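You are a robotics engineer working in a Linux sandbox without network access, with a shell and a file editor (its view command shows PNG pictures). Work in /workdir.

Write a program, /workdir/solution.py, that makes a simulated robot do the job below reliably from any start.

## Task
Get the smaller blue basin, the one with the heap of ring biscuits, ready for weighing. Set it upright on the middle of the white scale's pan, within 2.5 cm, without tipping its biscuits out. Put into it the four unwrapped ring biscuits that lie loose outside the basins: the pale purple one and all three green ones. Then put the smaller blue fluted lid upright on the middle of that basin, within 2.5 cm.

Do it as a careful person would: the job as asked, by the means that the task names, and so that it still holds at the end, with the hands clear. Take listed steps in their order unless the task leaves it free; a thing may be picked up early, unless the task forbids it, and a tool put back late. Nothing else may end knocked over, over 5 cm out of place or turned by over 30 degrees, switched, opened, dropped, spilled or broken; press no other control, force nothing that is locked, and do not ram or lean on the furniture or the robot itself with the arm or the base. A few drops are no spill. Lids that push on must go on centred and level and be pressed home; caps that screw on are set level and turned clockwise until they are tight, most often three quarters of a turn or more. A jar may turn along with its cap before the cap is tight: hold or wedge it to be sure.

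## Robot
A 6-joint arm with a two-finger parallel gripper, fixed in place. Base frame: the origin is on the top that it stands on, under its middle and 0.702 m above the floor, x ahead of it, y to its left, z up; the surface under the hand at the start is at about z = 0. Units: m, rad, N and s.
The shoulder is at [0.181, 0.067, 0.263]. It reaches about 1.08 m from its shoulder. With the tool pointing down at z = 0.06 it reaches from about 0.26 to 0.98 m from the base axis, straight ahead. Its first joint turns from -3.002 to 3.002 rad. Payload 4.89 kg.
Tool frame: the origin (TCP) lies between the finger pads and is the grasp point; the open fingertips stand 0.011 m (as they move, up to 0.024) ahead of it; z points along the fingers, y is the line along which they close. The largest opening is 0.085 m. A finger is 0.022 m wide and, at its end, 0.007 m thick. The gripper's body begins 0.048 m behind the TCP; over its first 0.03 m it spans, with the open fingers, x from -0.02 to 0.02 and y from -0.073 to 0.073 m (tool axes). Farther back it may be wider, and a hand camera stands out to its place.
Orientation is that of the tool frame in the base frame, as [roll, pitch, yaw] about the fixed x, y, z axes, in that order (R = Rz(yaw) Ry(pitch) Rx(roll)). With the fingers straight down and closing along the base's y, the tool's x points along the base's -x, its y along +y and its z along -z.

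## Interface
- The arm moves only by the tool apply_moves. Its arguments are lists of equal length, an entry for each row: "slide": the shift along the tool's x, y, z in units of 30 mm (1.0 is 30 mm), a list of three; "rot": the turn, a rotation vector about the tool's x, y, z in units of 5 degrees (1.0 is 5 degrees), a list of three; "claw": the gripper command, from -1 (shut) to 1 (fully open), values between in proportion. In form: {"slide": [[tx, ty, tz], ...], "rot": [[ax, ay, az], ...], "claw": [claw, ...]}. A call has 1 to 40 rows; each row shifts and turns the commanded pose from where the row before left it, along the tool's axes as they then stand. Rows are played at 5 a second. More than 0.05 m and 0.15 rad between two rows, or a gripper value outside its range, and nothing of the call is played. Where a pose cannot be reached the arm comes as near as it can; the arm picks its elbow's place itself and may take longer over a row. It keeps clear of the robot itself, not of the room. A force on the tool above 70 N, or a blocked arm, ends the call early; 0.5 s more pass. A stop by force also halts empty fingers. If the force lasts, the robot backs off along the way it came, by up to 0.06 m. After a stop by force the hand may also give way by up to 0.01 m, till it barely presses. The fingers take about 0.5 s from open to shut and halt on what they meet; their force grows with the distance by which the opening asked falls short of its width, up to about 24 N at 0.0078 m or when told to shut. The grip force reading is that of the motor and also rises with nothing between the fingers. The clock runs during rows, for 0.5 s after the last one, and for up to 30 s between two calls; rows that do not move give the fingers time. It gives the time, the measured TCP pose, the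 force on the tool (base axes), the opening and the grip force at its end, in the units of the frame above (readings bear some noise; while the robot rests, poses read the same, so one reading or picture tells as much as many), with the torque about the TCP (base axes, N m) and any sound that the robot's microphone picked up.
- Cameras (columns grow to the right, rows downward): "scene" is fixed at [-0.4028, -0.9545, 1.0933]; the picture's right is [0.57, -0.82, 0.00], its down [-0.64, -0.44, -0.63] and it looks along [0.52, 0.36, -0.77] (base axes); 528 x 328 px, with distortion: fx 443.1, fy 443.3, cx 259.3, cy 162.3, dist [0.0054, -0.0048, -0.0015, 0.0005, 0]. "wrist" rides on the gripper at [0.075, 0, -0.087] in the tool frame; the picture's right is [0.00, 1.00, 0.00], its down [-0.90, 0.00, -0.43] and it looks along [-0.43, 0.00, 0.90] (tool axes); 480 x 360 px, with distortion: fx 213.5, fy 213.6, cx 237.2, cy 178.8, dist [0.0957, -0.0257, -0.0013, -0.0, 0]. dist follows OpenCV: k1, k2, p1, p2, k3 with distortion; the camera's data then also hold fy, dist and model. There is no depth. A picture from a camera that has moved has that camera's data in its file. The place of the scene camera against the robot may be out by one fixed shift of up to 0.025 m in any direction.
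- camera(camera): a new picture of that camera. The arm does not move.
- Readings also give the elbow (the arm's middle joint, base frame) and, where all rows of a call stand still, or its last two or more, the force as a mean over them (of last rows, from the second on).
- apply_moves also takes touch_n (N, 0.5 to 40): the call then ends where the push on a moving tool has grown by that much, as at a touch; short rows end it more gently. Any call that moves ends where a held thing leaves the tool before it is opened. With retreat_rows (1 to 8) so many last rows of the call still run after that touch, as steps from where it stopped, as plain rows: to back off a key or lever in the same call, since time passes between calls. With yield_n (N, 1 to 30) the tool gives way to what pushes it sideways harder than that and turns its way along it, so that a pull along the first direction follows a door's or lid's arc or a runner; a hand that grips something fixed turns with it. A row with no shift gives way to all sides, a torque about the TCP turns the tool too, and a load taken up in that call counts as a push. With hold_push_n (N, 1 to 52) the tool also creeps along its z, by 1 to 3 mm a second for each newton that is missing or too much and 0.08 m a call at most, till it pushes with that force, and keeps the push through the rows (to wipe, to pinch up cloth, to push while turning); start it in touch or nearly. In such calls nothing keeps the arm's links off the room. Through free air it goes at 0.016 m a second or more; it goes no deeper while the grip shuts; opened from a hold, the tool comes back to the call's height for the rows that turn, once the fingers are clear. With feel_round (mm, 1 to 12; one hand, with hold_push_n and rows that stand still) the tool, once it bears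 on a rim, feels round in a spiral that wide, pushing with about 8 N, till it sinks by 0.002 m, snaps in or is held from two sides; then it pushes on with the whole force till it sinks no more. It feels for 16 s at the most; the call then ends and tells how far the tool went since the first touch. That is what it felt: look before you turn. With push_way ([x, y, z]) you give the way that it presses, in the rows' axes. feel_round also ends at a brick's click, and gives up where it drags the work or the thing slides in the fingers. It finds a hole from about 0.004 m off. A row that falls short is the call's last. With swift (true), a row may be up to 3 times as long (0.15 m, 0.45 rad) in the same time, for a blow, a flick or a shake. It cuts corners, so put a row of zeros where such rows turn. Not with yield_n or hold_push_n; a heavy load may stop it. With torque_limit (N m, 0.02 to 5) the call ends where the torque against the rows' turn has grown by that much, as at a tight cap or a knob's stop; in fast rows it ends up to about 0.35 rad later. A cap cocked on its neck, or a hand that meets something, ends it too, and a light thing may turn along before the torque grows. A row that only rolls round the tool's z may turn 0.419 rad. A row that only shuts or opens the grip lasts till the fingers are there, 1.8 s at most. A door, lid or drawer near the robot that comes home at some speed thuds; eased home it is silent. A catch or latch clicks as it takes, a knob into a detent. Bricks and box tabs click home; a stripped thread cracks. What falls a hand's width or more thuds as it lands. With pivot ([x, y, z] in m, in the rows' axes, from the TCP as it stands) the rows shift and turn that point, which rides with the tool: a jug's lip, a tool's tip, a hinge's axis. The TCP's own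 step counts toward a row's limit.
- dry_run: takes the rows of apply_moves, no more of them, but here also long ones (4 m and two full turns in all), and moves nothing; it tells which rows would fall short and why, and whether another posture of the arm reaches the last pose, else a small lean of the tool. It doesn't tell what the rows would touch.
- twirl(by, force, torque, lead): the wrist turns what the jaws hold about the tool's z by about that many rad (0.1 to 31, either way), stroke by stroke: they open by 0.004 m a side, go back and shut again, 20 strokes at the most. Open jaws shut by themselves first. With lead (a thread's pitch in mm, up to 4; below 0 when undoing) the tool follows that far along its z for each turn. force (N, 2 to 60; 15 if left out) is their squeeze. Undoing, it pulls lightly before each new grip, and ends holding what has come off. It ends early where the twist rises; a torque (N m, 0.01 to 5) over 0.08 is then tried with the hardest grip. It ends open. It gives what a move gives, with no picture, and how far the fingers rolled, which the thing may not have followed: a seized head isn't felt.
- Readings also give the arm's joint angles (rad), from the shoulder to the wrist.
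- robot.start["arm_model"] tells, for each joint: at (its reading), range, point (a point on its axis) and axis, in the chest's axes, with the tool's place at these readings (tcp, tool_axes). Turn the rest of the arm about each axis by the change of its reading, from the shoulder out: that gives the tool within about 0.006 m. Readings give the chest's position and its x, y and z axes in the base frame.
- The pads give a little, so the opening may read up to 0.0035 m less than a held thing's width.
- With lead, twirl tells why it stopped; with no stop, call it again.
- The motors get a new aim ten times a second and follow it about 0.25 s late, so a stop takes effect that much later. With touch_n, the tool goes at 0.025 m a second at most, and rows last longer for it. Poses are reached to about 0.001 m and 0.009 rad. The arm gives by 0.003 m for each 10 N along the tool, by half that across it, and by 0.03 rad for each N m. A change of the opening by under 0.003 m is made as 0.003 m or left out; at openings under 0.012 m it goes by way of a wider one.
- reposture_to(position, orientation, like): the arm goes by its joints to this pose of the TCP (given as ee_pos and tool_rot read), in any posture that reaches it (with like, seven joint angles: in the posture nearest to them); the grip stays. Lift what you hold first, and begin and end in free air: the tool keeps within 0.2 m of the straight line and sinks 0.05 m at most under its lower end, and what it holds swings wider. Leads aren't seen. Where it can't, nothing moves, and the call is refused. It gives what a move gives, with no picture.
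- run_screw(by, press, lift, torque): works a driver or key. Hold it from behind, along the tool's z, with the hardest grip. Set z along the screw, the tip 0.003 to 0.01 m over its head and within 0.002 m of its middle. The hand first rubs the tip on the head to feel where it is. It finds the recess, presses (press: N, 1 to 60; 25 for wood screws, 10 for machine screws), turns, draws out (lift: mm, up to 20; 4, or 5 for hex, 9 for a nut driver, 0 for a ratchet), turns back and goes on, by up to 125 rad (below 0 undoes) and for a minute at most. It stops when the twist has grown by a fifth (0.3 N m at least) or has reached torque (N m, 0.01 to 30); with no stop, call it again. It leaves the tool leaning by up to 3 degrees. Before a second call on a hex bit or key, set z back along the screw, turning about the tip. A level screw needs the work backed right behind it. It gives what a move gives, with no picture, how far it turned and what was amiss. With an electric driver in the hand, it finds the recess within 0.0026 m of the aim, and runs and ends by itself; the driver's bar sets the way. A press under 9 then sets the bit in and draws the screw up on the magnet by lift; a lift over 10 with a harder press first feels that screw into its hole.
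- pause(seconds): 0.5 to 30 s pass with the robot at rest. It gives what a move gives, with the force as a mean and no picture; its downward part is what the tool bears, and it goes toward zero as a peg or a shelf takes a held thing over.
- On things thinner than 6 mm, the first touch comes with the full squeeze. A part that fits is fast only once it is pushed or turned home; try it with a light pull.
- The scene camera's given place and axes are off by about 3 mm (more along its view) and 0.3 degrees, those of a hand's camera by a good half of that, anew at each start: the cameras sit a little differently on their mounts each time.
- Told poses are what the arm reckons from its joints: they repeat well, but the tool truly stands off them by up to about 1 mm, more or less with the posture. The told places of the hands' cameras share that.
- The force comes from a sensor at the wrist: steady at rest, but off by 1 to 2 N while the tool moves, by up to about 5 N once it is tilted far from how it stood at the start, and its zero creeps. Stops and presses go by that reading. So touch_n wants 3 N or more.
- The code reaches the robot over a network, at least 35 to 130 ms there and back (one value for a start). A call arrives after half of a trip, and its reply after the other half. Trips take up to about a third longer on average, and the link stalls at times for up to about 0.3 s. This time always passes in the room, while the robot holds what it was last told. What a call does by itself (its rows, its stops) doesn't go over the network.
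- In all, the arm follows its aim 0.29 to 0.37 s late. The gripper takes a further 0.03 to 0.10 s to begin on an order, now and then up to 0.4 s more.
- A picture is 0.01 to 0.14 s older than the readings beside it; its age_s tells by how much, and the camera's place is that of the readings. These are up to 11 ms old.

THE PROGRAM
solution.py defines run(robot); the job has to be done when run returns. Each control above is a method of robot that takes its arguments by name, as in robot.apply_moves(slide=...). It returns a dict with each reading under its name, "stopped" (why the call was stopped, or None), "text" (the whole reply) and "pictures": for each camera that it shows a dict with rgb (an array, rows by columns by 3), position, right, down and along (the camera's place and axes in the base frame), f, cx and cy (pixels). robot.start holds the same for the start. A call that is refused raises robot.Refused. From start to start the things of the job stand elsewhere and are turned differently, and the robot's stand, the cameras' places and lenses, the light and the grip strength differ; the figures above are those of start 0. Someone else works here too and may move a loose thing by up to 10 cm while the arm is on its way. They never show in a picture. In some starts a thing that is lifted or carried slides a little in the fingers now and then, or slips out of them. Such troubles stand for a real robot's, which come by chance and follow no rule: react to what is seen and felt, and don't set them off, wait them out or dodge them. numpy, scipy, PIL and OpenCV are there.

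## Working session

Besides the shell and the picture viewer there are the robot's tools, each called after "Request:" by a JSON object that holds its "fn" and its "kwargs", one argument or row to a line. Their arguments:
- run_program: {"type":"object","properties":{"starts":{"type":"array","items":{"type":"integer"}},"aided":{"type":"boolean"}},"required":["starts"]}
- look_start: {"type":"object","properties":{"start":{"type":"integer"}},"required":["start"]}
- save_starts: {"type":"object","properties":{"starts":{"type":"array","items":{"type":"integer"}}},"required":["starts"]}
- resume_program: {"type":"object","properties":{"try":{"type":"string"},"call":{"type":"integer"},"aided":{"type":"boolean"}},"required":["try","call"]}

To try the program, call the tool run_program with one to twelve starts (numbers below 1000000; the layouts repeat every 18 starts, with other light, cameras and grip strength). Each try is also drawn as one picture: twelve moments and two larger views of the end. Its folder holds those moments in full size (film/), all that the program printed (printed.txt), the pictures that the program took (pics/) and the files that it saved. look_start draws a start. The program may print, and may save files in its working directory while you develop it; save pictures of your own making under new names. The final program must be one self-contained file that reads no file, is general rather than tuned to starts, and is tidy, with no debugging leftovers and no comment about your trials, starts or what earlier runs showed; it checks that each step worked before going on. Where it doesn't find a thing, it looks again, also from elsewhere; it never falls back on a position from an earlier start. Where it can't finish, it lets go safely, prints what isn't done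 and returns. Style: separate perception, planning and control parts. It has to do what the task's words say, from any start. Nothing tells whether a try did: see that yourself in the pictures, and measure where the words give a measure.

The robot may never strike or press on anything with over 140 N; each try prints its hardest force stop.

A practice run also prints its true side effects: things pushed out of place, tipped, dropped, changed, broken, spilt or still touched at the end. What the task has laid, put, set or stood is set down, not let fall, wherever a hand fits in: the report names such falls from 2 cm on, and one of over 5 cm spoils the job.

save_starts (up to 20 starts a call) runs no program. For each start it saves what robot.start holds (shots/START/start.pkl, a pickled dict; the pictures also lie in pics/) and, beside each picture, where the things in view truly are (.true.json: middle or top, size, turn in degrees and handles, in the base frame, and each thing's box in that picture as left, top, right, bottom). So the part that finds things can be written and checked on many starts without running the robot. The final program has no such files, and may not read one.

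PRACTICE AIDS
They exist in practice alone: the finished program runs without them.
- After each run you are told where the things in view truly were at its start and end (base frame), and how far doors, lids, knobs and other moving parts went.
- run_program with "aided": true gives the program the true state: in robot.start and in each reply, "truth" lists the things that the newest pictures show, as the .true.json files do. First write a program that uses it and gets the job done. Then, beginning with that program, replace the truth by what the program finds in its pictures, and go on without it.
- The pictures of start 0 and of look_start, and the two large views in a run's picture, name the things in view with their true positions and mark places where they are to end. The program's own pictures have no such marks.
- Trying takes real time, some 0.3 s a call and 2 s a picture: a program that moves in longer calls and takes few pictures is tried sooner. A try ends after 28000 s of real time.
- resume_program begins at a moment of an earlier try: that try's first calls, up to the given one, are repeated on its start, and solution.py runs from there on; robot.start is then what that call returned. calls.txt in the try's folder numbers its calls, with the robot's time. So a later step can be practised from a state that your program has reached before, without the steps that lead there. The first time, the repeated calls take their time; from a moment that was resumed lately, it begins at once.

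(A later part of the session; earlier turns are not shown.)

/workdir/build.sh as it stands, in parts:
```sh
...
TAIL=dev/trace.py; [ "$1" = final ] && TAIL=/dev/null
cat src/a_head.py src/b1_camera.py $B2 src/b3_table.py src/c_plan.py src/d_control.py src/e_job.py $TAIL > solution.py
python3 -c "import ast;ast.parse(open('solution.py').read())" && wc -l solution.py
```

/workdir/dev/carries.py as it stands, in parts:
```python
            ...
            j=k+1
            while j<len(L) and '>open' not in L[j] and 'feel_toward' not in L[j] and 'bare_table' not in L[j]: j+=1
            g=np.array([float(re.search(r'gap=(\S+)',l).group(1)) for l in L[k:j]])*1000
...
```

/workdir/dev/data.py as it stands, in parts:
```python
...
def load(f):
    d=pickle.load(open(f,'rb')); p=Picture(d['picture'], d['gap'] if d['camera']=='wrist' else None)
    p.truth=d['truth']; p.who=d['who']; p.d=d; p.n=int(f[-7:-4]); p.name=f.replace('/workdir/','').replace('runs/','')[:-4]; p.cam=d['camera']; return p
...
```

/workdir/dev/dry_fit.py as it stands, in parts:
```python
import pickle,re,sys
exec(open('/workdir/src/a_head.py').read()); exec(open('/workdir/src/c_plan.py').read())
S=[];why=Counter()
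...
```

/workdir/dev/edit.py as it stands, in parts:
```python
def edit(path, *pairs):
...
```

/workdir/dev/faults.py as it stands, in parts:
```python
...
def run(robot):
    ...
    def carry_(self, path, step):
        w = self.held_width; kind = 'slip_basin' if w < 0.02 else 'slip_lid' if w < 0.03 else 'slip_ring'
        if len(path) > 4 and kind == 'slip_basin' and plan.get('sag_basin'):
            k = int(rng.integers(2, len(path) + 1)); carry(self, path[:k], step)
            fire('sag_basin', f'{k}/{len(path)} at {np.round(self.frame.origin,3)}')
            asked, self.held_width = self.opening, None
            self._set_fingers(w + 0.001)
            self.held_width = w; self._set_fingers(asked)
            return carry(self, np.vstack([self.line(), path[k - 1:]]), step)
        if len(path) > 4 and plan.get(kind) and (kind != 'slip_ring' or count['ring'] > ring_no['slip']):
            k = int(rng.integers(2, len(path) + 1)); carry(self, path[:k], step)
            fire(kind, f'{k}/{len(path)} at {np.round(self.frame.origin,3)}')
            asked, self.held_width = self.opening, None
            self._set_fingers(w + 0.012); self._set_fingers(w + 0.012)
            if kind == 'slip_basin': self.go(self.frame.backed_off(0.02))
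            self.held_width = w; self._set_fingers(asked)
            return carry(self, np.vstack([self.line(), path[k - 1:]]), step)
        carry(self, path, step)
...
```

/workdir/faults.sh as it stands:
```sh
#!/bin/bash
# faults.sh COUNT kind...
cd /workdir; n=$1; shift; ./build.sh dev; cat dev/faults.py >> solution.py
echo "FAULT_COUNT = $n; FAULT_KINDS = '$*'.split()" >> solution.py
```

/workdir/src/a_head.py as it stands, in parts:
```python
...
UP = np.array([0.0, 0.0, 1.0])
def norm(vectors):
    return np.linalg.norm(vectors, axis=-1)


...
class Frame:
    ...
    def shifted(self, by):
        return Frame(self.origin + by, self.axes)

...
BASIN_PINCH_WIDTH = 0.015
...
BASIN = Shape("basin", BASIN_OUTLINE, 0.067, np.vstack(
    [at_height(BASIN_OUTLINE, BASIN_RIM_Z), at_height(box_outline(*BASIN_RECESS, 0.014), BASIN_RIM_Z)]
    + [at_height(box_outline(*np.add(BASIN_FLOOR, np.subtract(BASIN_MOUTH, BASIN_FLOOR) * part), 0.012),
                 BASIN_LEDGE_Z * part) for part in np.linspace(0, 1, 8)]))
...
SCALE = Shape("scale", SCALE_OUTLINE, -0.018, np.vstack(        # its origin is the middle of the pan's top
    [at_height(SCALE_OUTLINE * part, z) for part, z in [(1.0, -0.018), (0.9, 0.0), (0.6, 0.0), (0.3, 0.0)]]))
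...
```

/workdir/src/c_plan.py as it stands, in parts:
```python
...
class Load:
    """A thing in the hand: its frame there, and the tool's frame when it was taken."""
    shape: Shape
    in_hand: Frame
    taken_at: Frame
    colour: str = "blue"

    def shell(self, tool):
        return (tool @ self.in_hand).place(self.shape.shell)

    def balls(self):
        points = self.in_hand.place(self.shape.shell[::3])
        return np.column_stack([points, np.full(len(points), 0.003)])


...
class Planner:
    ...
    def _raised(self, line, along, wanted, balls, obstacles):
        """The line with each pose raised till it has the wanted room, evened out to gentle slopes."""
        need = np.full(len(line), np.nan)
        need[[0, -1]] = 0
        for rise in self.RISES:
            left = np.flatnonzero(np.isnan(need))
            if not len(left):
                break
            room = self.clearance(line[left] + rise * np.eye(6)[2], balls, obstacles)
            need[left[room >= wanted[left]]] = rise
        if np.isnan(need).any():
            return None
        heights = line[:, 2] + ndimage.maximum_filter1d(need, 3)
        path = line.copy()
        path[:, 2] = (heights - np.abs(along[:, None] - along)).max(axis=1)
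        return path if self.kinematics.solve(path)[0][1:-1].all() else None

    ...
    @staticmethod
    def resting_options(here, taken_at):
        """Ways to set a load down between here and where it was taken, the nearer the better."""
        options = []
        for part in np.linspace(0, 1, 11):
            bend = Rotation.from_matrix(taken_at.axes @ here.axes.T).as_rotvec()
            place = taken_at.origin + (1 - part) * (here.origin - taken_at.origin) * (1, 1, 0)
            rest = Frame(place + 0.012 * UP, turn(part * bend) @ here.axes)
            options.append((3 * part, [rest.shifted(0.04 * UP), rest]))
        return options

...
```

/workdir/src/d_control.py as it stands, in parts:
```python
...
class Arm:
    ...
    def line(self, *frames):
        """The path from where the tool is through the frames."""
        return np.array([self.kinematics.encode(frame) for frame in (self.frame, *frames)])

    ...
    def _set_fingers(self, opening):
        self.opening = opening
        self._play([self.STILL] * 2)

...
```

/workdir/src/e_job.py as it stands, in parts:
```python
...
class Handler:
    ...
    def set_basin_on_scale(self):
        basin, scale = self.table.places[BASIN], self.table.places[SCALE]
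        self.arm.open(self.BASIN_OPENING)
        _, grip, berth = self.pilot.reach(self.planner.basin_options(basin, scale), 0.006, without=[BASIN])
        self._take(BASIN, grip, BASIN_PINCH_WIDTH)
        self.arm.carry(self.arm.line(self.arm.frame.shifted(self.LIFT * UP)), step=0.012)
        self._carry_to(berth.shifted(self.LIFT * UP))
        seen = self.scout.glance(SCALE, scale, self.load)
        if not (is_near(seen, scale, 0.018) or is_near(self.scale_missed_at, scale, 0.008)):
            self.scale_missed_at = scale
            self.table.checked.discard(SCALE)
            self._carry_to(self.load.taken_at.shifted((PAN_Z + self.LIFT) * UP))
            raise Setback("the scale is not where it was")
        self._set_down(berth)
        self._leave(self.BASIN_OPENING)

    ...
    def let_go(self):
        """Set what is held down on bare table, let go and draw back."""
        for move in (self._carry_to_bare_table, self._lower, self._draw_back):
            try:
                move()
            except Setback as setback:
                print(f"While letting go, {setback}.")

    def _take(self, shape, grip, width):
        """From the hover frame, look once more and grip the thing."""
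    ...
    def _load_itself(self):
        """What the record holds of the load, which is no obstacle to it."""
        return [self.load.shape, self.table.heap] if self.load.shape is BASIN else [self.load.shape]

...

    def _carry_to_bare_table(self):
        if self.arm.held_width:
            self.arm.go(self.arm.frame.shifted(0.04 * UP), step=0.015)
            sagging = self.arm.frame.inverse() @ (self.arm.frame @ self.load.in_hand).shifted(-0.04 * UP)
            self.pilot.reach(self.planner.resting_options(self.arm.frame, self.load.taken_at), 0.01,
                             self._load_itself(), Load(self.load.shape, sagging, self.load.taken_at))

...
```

View /workdir/runs/053_start161/film.png

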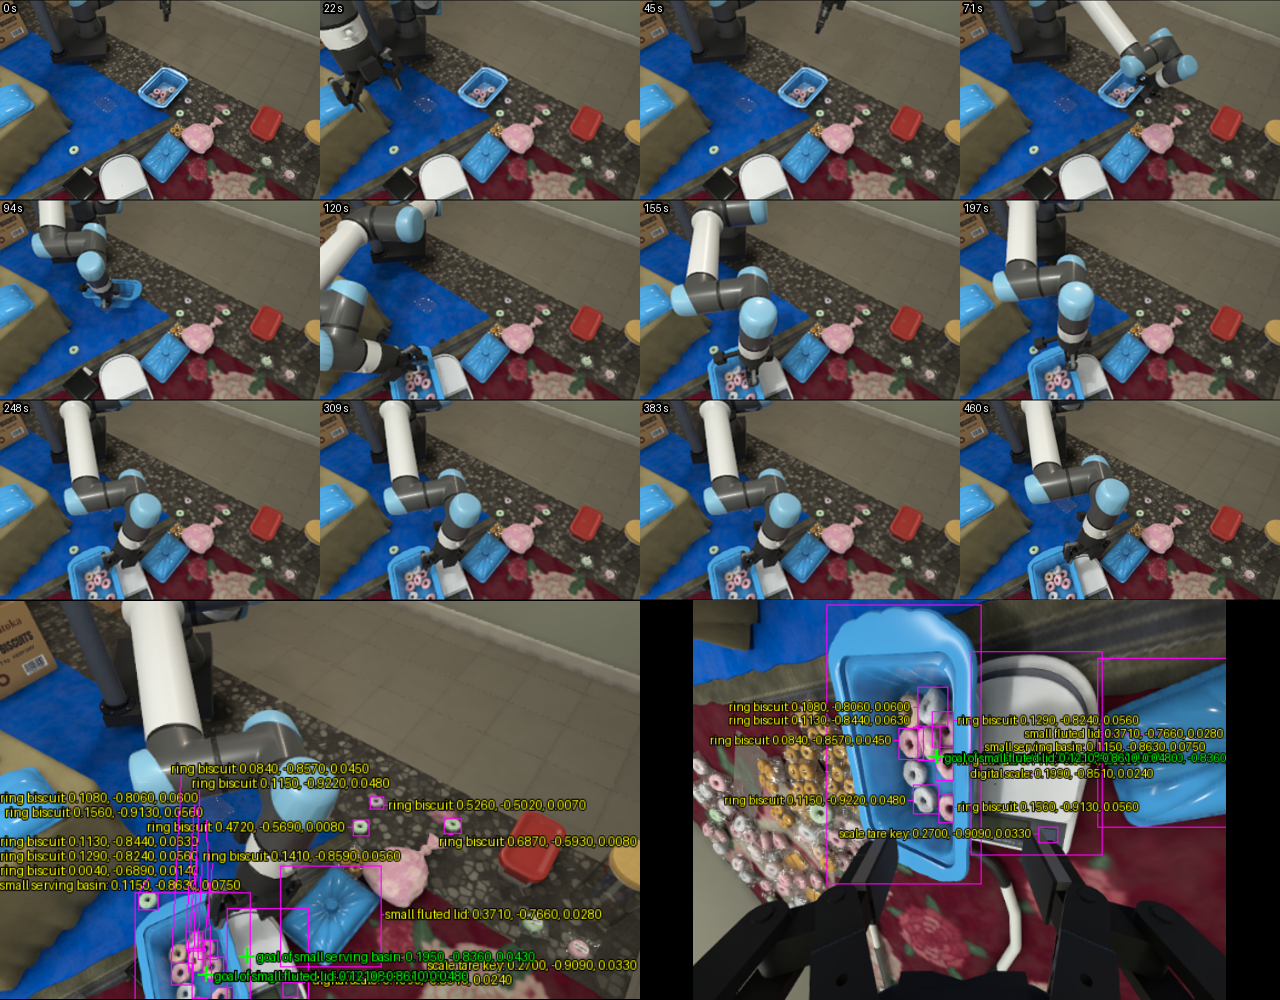

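```bash
cd /workdir && python3 - <<'EOF'
import sys; sys.path.insert(0,'dev')
from edit import edit
edit('src/c_plan.py',
('''        heights = line[:, 2] + ndimage.maximum_filter1d(need, 3)
''','''        heights = np.maximum(line[:, 2], ndimage.maximum_filter1d((line[:, 2] + need) * (need > 0), 3))
'''),
('''    """A thing in the hand: its frame there, and the tool's frame when it was taken."""
    shape: Shape
    in_hand: Frame
    taken_at: Frame
    colour: str = "blue"
''','''    """A thing in the hand: its frame there, and the tool's frames where it was taken and where it can stand."""
    shape: Shape
    in_hand: Frame
    taken_at: Frame
    colour: str = "blue"
    bound_for: Frame = None
'''),
('''    def resting_options(here, taken_at):
        """Ways to set a load down between here and where it was taken, the nearer the better."""
        options = []
        for part in np.linspace(0, 1, 11):
''','''    def resting_options(here, load):
        """Ways to set a load down between here and where it was taken, or where it is bound; the nearer the better."""
        options, taken_at = [], load.taken_at
        if load.bound_for:
            options.append((8 * norm(load.bound_for.origin - here.origin), [load.bound_for.shifted(0.06 * UP)]))
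        for part in np.linspace(0, 1, 11):
'''))
edit('src/e_job.py',
('''        self._take(BASIN, grip, BASIN_PINCH_WIDTH)
''','''        self._take(BASIN, grip, BASIN_PINCH_WIDTH)
        self.load.bound_for = berth
'''),
('''            self.scale_missed_at = scale
            self.table.checked.discard(SCALE)
''','''            self.scale_missed_at, self.load.bound_for = scale, None
            self.table.checked.discard(SCALE)
'''),
('''        """Set what is held down on bare table, let go and draw back."""
        for move in (self._carry_to_bare_table, self._lower, self._draw_back):
''','''        """Set what is held down where it can stand, let go and draw back."""
        for move in (self._carry_to_rest, self._lower, self._draw_back):
'''),
('''    def _carry_to_bare_table(self):
''','''    def _carry_to_rest(self):
'''),
('''self.planner.resting_options(self.arm.frame, self.load.taken_at), 0.01,
                             self._load_itself(), Load''','''self.planner.resting_options(self.arm.frame, self.load), 0.01,
                             self._load_itself(), Load'''))
edit('dev/faults.py',("self._set_fingers(w + 0.001)","self._set_fingers(w - 0.0005)"),
("""        if len(path) > 4 and kind == 'slip_basin' and plan.get('sag_basin'):
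            k = int(rng.integers(2, len(path) + 1));""","""        if len(path) > 12 and kind == 'slip_basin' and plan.get('sag_basin'):
            k = int(rng.integers(len(path) - 9, len(path) + 1));"""))
EOF
sed -i "s/'bare_table'/'_to_rest'/" dev/carries.py; grep -n "class Frame" -A12 src/a_head.py | head -20; ./faults.sh 1 sag_basin
```

```text
63:class Frame:
64-    """A place with axes (the matrix's columns): of a thing's foot, or of the tool."""
65-    origin: np.ndarray
66-    axes: np.ndarray
67-
68-    @classmethod
69-    def level(cls, origin, yaw):
70-        return cls(np.array(origin, float), turn(yaw * UP))
71-
72-    @property
73-    def yaw(self):
74-        return np.arctan2(self.axes[1, 0], self.axes[0, 0])
75-
1770 solution.py
```

Request:
{"fn": "run_program", "kwargs": {
  "starts": [161,162,163,165],
  "aided": true
}}

```text
start 161: the program crashed; ended at 111 s after 69 calls; force stops 0; side effects: small basin is still touched; picture: runs/054_start161/film.png
truly, at the start (base frame, m): small serving basin middle [0.414, -0.442, 0.034], turned 135.0 degrees; scale pan top [0.195, -0.836, 0.043], turned 16.0 degrees; ring biscuit middle [0.526, -0.502, 0.007], turned 136.0 degrees; ring biscuit middle [0.687, -0.593, 0.008], turned 130.0 degrees; ring biscuit middle [0.004, -0.689, 0.014], turned 103.0 degrees; ring biscuit middle [0.472, -0.569, 0.008], turned -54.0 degrees; small fluted lid middle [0.371, -0.766, 0.028], turned 132.0 degrees; ring biscuit middle [0.455, -0.439, 0.025], turned 81.0 degrees; ring biscuit middle [0.384, -0.439, 0.026], turned -145.0 degrees; ring biscuit middle [0.412, -0.465, 0.03], turned 149.0 degrees; ring biscuit middle [0.464, -0.424, 0.011], turned 129.0 degrees; ring biscuit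 middle [0.43, -0.45, 0.017], turned -118.0 degrees; ring biscuit middle [0.404, -0.433, 0.011], turned -74.0 degrees; ring biscuit middle [0.37, -0.448, 0.011], turned 32.0 degrees; ring biscuit middle [0.352, -0.462, 0.019], turned -38.0 degrees; ring biscuit middle [0.396, -0.488, 0.011], turned -28.0 degrees
truly, at the end (base frame, m): small serving basin middle [0.196, -0.835, 0.112], turned 16.0 degrees; scale pan top [0.195, -0.836, 0.043], turned 16.0 degrees; ring biscuit middle [0.526, -0.502, 0.007], turned 136.0 degrees; ring biscuit middle [0.687, -0.593, 0.008], turned 130.0 degrees; ring biscuit middle [0.004, -0.689, 0.014], turned 103.0 degrees; ring biscuit middle [0.472, -0.569, 0.008], turned -54.0 degrees; small fluted lid middle [0.371, -0.766, 0.028], turned 132.0 degrees; ring biscuit middle [0.178, -0.874, 0.112], turned -35.0 degrees; ring biscuit middle [0.181, -0.849, 0.093], turned 111.0 degrees; ring biscuit middle [0.185, -0.821, 0.097], turned 36.0 degrees; ring biscuit middle [0.183, -0.889, 0.096], turned 11.0 degrees; ring biscuit middle [0.172, -0.789, 0.091], turned -141.0 degrees; ring biscuit middle [0.213, -0.832, 0.082], turned 166.0 degrees; ring biscuit middle [0.222, -0.81, 0.093], turned 97.0 degrees; ring biscuit middle [0.207, -0.795, 0.081], turned -86.0 degrees; ring biscuit middle [0.204, -0.77, 0.087], turned -152.0 degrees
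truly, parts that move: wallet flap turns from 0 (shut) to 175 (open) degrees: -0 at the start, -0 to -0 on the way, -0 at the end; scale power key slides from 0 (shut) to 2 (open) mm: -0 at the start, -0 to -0 on the way, -0 at the end; scale tare key slides from 0 (shut) to 2 (open) mm: -0 at the start, -0 to -0 on the way, -0 at the end
n.py", line 1489, in set_basin_on_scale
    self._carry_to(berth.shifted(self.LIFT * UP))
    ~~~~~~~~~~~~~~^^^^^^^^^^^^^^^^^^^^^^^^^^^^^^^
  File "solution.py", line 1578, in _carry_to
    self.pilot.reach([(0, [frame])], 0.01, self._load_itself(), self.load)
    ~~~~~~~~~~~~~~~~^^^^^^^^^^^^^^^^^^^^^^^^^^^^^^^^^^^^^^^^^^^^^^^^^^^^^^
  File "solution.py", line 1293, in reach
    self.arm.carry(path, self.CARRY_STEPS[load.shape])
    ~~~~~~~~~~~~~~^^^^^^^^^^^^^^^^^^^^^^^^^^^^^^^^^^^^
  File "solution.py", line 1806, in carry_
    return carry(self, np.vstack([self.line(), path[k - 1:]]), step)
  File "solution.py", line 1186, in carry
    raise Setback("what is held touches something")
<run_path>.Setback: what is held touches something

During handling of the above exception, another exception occurred:

Traceback (most recent call last):
  File "solution.py", line 1817, in run
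    _run2(robot)
    ~~~~~^^^^^^^
  File "solution.py", line 1767, in run
    _run(spy)
    ~~~~^^^^^
  File "solution.py", line 1710, in run
    Job(robot).carry_out()
    ~~~~~~~~~~~~~~~~~~~~^^
  File "solution.py", line 1650, in carry_out
    if self._work_a_round():
       ~~~~~~~~~~~~~~~~~~^^
  File "solution.py", line 1675, in _work_a_round
    self.handler.let_go()
    ~~~~~~~~~~~~~~~~~~~^^
  File "solution.py", line 1555, in let_go
    move()
    ~~~~^^
  File "solution.py", line 1615, in _carry_to_rest
    self.pilot.reach(self.planner.resting_options(self.arm.frame, self.load), 0.01,
    ~~~~~~~~~~~~~~~~^^^^^^^^^^^^^^^^^^^^^^^^^^^^^^^^^^^^^^^^^^^^^^^^^^^^^^^^^^^^^^^
  File "solution.py", line 1287, in reach
    ranked = self.planner.rank(self.arm.frame, options, balls, at_work, margin)[:12]
             ~~~~~~~~~~~~~~~~~^^^^^^^^^^^^^^^^^^^^^^^^^^^^^^^^^^^^^^^^^^^^^^^^^
  File "solution.py", line 954, in rank
    poses = np.array([[self.kinematics.encode(frame) for frame in frames] for _, frames in options])
ValueError: setting an array element with a sequence. The requested array has an inhomogeneous shape after 1 dimensions. The detected shape was (12,) + inhomogeneous part.

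start 162: the program crashed; ended at 81 s after 47 calls; force stops 0; side effects: small basin is still touched; picture: runs/054_start162/film.png
truly, at the start (base frame, m): small serving basin middle [0.379, -0.406, 0.034], turned 135.0 degrees; scale pan top [0.16, -0.8, 0.043], turned 16.0 degrees; ring biscuit middle [0.578, -0.38, 0.007], turned -92.0 degrees; ring biscuit middle [0.674, -0.535, 0.008], turned -13.0 degrees; ring biscuit middle [0.187, -0.581, 0.014], turned 149.0 degrees; ring biscuit middle [0.478, -0.485, 0.008], turned 17.0 degrees; small fluted lid middle [0.335, -0.73, 0.028], turned 132.0 degrees; ring biscuit middle [0.428, -0.388, 0.011], turned 129.0 degrees; ring biscuit middle [0.42, -0.403, 0.025], turned 81.0 degrees; ring biscuit middle [0.369, -0.397, 0.011], turned -74.0 degrees; ring biscuit middle [0.349, -0.404, 0.026], turned -145.0 degrees; ring biscuit middle [0.394, -0.415, 0.017], turned -118.0 degrees; ring biscuit middle [0.376, -0.429, 0.03], turned 149.0 degrees
truly, at the end (base frame, m): small serving basin middle [0.182, -0.703, 0.097], turned -169.0 degrees; scale pan top [0.16, -0.8, 0.043], turned 16.0 degrees; ring biscuit middle [0.578, -0.38, 0.007], turned -92.0 degrees; ring biscuit middle [0.674, -0.535, 0.008], turned -13.0 degrees; ring biscuit middle [0.187, -0.58, 0.014], turned 149.0 degrees; ring biscuit middle [0.478, -0.485, 0.008], turned 17.0 degrees; small fluted lid middle [0.335, -0.73, 0.028], turned 132.0 degrees; ring biscuit middle [0.154, -0.692, 0.069], turned -55.0 degrees; ring biscuit middle [0.17, -0.738, 0.062], turned 91.0 degrees; ring biscuit middle [0.17, -0.764, 0.07], turned 30.0 degrees; ring biscuit middle [0.16, -0.652, 0.054], turned 177.0 degrees;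 rubber scrap middle [0.165, -0.637, 0.008], turned 135.0 degrees; digital scale middle [0.164, -0.815, 0.024], turned 16.0 degrees; scale tare key middle [0.235, -0.874, 0.033], slid to -0.0 (shut 0.0, open 0.002); four-ring packet middle [0.406, -0.622, 0.012], turned 128.0 degrees; scale power key middle [0.135, -0.902, 0.033], slid to -0.0 (shut 0.0, open 0.002)
truly, parts that move: scale tare key slides from 0 (shut) to 2 (open) mm: -0 at the start, -0 to -0 on the way, -0 at the end; scale power key slides from 0 (shut) to 2 (open) mm: -0 at the start, -0 to -0 on the way, -0 at the end
n.py", line 1489, in set_basin_on_scale
    self._carry_to(berth.shifted(self.LIFT * UP))
    ~~~~~~~~~~~~~~^^^^^^^^^^^^^^^^^^^^^^^^^^^^^^^
  File "solution.py", line 1578, in _carry_to
    self.pilot.reach([(0, [frame])], 0.01, self._load_itself(), self.load)
    ~~~~~~~~~~~~~~~~^^^^^^^^^^^^^^^^^^^^^^^^^^^^^^^^^^^^^^^^^^^^^^^^^^^^^^
  File "solution.py", line 1293, in reach
    self.arm.carry(path, self.CARRY_STEPS[load.shape])
    ~~~~~~~~~~~~~~^^^^^^^^^^^^^^^^^^^^^^^^^^^^^^^^^^^^
  File "solution.py", line 1806, in carry_
    return carry(self, np.vstack([self.line(), path[k - 1:]]), step)
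  File "solution.py", line 1186, in carry
    raise Setback("what is held touches something")
<run_path>.Setback: what is held touches something

During handling of the above exception, another exception occurred:

Traceback (most recent call last):
  File "solution.py", line 1817, in run
    _run2(robot)
    ~~~~~^^^^^^^
  File "solution.py", line 1767, in run
    _run(spy)
    ~~~~^^^^^
  File "solution.py", line 1710, in run
    Job(robot).carry_out()
    ~~~~~~~~~~~~~~~~~~~~^^
  File "solution.py", line 1650, in carry_out
    if self._work_a_round():
       ~~~~~~~~~~~~~~~~~~^^
  File "solution.py", line 1675, in _work_a_round
    self.handler.let_go()
    ~~~~~~~~~~~~~~~~~~~^^
  File "solution.py", line 1555, in let_go
    move()
    ~~~~^^
  File "solution.py", line 1615, in _carry_to_rest
    self.pilot.reach(self.planner.resting_options(self.arm.frame, self.load), 0.01,
    ~~~~~~~~~~~~~~~~^^^^^^^^^^^^^^^^^^^^^^^^^^^^^^^^^^^^^^^^^^^^^^^^^^^^^^^^^^^^^^^
  File "solution.py", line 1287, in reach
    ranked = self.planner.rank(self.arm.frame, options, balls, at_work, margin)[:12]
             ~~~~~~~~~~~~~~~~~^^^^^^^^^^^^^^^^^^^^^^^^^^^^^^^^^^^^^^^^^^^^^^^^^
  File "solution.py", line 954, in rank
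    poses = np.array([[self.kinematics.encode(frame) for frame in frames] for _, frames in options])
ValueError: setting an array element with a sequence. The requested array has an inhomogeneous shape after 1 dimensions. The detected shape was (12,) + inhomogeneous part.

start 163: the program crashed; ended at 86 s after 51 calls; force stops 0; side effects: small basin is still touched; picture: runs/054_start163/film.png
truly, at the start (base frame, m): small serving basin middle [0.343, -0.442, 0.034], turned 135.0 degrees; scale pan top [0.124, -0.836, 0.043], turned 16.0 degrees; ring biscuit middle [0.414, -0.537, 0.007], turned -92.0 degrees; ring biscuit middle [0.571, -0.539, 0.008], turned -64.0 degrees; ring biscuit middle [0.219, -0.559, 0.014], turned 93.0 degrees; ring biscuit middle [0.524, -0.469, 0.008], turned 112.0 degrees; small fluted lid middle [0.3, -0.766, 0.028], turned 132.0 degrees; ring biscuit middle [0.281, -0.462, 0.019], turned -38.0 degrees; rubber scrap middle [0.129, -0.673, 0.008], turned 135.0 degrees; ring biscuit middle [0.341, -0.465, 0.03], turned 149.0 degrees; ring biscuit middle [0.313, -0.439, 0.026], turned -145.0 degrees; ring biscuit middle [0.325, -0.488, 0.011], turned -28.0 degrees; ring biscuit middle [0.3, -0.448, 0.011], turned 32.0 degrees; crumpled film bag middle [0.06, -0.46, 0.008], its own corners [[0.051, -0.392, 0.008], [-0.004, -0.436, 0.009], [0.066, -0.522, 0.007], [0.12, -0.478, 0.007]], 100% lying open; ring biscuit middle [0.359, -0.45, 0.017], turned -118.0 degrees; ring biscuit middle [0.333, -0.433, 0.011], turned -74.0 degrees
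truly, at the end (base frame, m): small serving basin middle [0.153, -0.824, 0.097], turned -169.0 degrees; scale pan top [0.124, -0.836, 0.043], turned 16.0 degrees; ring biscuit middle [0.414, -0.537, 0.007], turned -92.0 degrees; ring biscuit middle [0.571, -0.539, 0.008], turned -64.0 degrees; ring biscuit middle [0.219, -0.559, 0.014], turned 93.0 degrees; ring biscuit middle [0.524, -0.469, 0.008], turned 112.0 degrees; small fluted lid middle [0.3, -0.766, 0.028], turned 132.0 degrees; ring biscuit middle [0.128, -0.864, 0.086], turned 89.0 degrees; ring biscuit middle [0.153, -0.844, 0.089], turned -78.0 degrees; ring biscuit middle [0.139, -0.827, 0.078], turned -22.0 degrees; ring biscuit middle [0.154, -0.884, 0.081], turned -8.0 degrees; ring biscuit middle [0.168, -0.811, 0.063], turned -64.0 degrees; ring biscuit middle [0.175, -0.786, 0.074], turned 135.0 degrees; ring biscuit middle [0.18, -0.835, 0.067], turned -158.0 degrees; ring biscuit middle [0.162, -0.773, 0.062], turned -178.0 degrees; ring biscuit middle [0.182, -0.87, 0.061], turned 32.0 degrees
truly, parts that move: scale tare key slides from 0 (shut) to 2 (open) mm: -0 at the start, -0 to -0 on the way, -0 at the end; scale power key slides from 0 (shut) to 2 (open) mm: -0 at the start, -0 to -0 on the way, -0 at the end
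n.py", line 1489, in set_basin_on_scale
    self._carry_to(berth.shifted(self.LIFT * UP))
    ~~~~~~~~~~~~~~^^^^^^^^^^^^^^^^^^^^^^^^^^^^^^^
  File "solution.py", line 1578, in _carry_to
    self.pilot.reach([(0, [frame])], 0.01, self._load_itself(), self.load)
    ~~~~~~~~~~~~~~~~^^^^^^^^^^^^^^^^^^^^^^^^^^^^^^^^^^^^^^^^^^^^^^^^^^^^^^
  File "solution.py", line 1293, in reach
    self.arm.carry(path, self.CARRY_STEPS[load.shape])
    ~~~~~~~~~~~~~~^^^^^^^^^^^^^^^^^^^^^^^^^^^^^^^^^^^^
  File "solution.py", line 1806, in carry_
    return carry(self, np.vstack([self.line(), path[k - 1:]]), step)
  File "solution.py", line 1186, in carry
    raise Setback("what is held touches something")
<run_path>.Setback: what is held touches something

During handling of the above exception, another exception occurred:

Traceback (most recent call last):
  File "solution.py", line 1817, in run
    _run2(robot)
    ~~~~~^^^^^^^
  File "solution.py", line 1767, in run
    _run(spy)
    ~~~~^^^^^
  File "solution.py", line 1710, in run
    Job(robot).carry_out()
    ~~~~~~~~~~~~~~~~~~~~^^
  File "solution.py", line 1650, in carry_out
    if self._work_a_round():
       ~~~~~~~~~~~~~~~~~~^^
  File "solution.py", line 1675, in _work_a_round
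    self.handler.let_go()
    ~~~~~~~~~~~~~~~~~~~^^
  File "solution.py", line 1555, in let_go
    move()
    ~~~~^^
  File "solution.py", line 1615, in _carry_to_rest
    self.pilot.reach(self.planner.resting_options(self.arm.frame, self.load), 0.01,
    ~~~~~~~~~~~~~~~~^^^^^^^^^^^^^^^^^^^^^^^^^^^^^^^^^^^^^^^^^^^^^^^^^^^^^^^^^^^^^^^
  File "solution.py", line 1287, in reach
    ranked = self.planner.rank(self.arm.frame, options, balls, at_work, margin)[:12]
             ~~~~~~~~~~~~~~~~~^^^^^^^^^^^^^^^^^^^^^^^^^^^^^^^^^^^^^^^^^^^^^^^^^
  File "solution.py", line 954, in rank
    poses = np.array([[self.kinematics.encode(frame) for frame in frames] for _, frames in options])
ValueError: setting an array element with a sequence. The requested array has an inhomogeneous shape after 1 dimensions. The detected shape was (12,) + inhomogeneous part.

start 165: the program ran to its end; ended at 430 s after 255 calls; force stops 0; side effects: none; picture: runs/054_start165/film.png
truly, at the start (base frame, m): small serving basin middle [0.414, -0.442, 0.034], turned 135.0 degrees; scale pan top [0.195, -0.836, 0.043], turned 16.0 degrees; ring biscuit middle [0.484, -0.571, 0.007], turned 66.0 degrees; ring biscuit middle [0.767, -0.583, 0.008], turned -179.0 degrees; ring biscuit middle [0.081, -0.601, 0.014], turned -31.0 degrees; ring biscuit middle [0.541, -0.493, 0.008], turned -161.0 degrees; small fluted lid middle [0.371, -0.766, 0.028], turned 132.0 degrees; ring biscuit middle [0.384, -0.439, 0.026], turned -145.0 degrees; ring biscuit middle [0.412, -0.465, 0.03], turned 149.0 degrees; ring biscuit middle [0.404, -0.433, 0.011], turned -74.0 degrees; ring biscuit middle [0.352, -0.462, 0.019], turned -38.0 degrees; ring biscuit middle [0.455, -0.439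, 0.025], turned 81.0 degrees; ring biscuit middle [0.37, -0.448, 0.011], turned 32.0 degrees; ring biscuit middle [0.43, -0.45, 0.017], turned -118.0 degrees; ring biscuit middle [0.464, -0.424, 0.011], turned 129.0 degrees; ring biscuit middle [0.396, -0.488, 0.011], turned -28.0 degrees
truly, at the end (base frame, m): small serving basin middle [0.262, -0.725, 0.062], turned 166.0 degrees; scale pan top [0.195, -0.836, 0.043], turned 16.0 degrees; ring biscuit middle [0.484, -0.571, 0.007], turned 66.0 degrees; ring biscuit middle [0.081, -0.601, 0.014], turned -31.0 degrees; ring biscuit middle [0.541, -0.493, 0.008], turned -161.0 degrees; small fluted lid middle [0.371, -0.766, 0.028], turned 132.0 degrees; ring biscuit middle [0.28, -0.785, 0.053], turned 11.0 degrees; ring biscuit middle [0.283, -0.751, 0.042], turned -160.0 degrees; ring biscuit middle [0.26, -0.715, 0.034], turned -1.0 degrees; ring biscuit middle [0.296, -0.719, 0.031], turned -83.0 degrees; digital scale middle [0.199, -0.851, 0.024], turned 16.0 degrees; ring biscuit middle [0.233, -0.692, 0.031], turned 119.0 degrees; ring biscuit middle [0.267, -0.669, 0.035], turned 180.0 degrees; ring biscuit middle [0.306, -0.678, 0.032], turned 126.0 degrees; scale tare key middle [0.27, -0.909, 0.033], slid to -0.0 (shut 0.0, open 0.002); ring biscuit middle [0.265, -0.677, 0.022], turned -100.0 degrees
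truly, parts that move: wallet flap turns from 0 (shut) to 175 (open) degrees: -0 at the start, -0 to -0 on the way, -0 at the end; scale tare key slides from 0 (shut) to 2 (open) mm: -0 at the start, -0 to -0 on the way, -0 at the end; scale power key slides from 0 (shut) to 2 (open) mm: -0 at the start, -0 to -0 on the way, -0 at the end
faults ['sag_basin']
Looking again, as what was held slipped out of the fingers.
Looking again, as the basin is not where it was.
Looking again, as there is no clear way for the arm.
Looking again, as there is no clear way for the arm.
Looking again, as there is no clear way for the arm.
Looking again, as there is no clear way for the arm.
Looking again, as there is no clear way for the arm.
Looking again, as there is no clear way for the arm.
Looking again, as there is no clear way for the arm.
Looking again, as there is no clear way for the arm.
Looking again, as there is no clear way for the arm.
Looking again, as the basin is not where it was.
Looking again, as there is no clear way for the arm.
Looking again, as the basin is not where it was.
Looking again, as there is no clear way for the arm.
Looking again, as there is no clear way for the arm.
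Looking again, as there is no clear way for the arm.
Looking again, as there is no clear way for the arm.
Looking again, as there is no clear way for the arm.
Looking again, as there is no clear way for the arm.
Looking again, as there is no clear way for the arm.
Looking again, as there is no clear way for the arm.
Looking again, as there is no clear way for the arm.
Looking again, as there is no clear way for the arm.
Stopped, as too many attempts failed. Not done: set the basin on the scale; put the loose biscuits into the basin; put the lid on the basin.
calls 255 time 429.9 cpu 179.0
```

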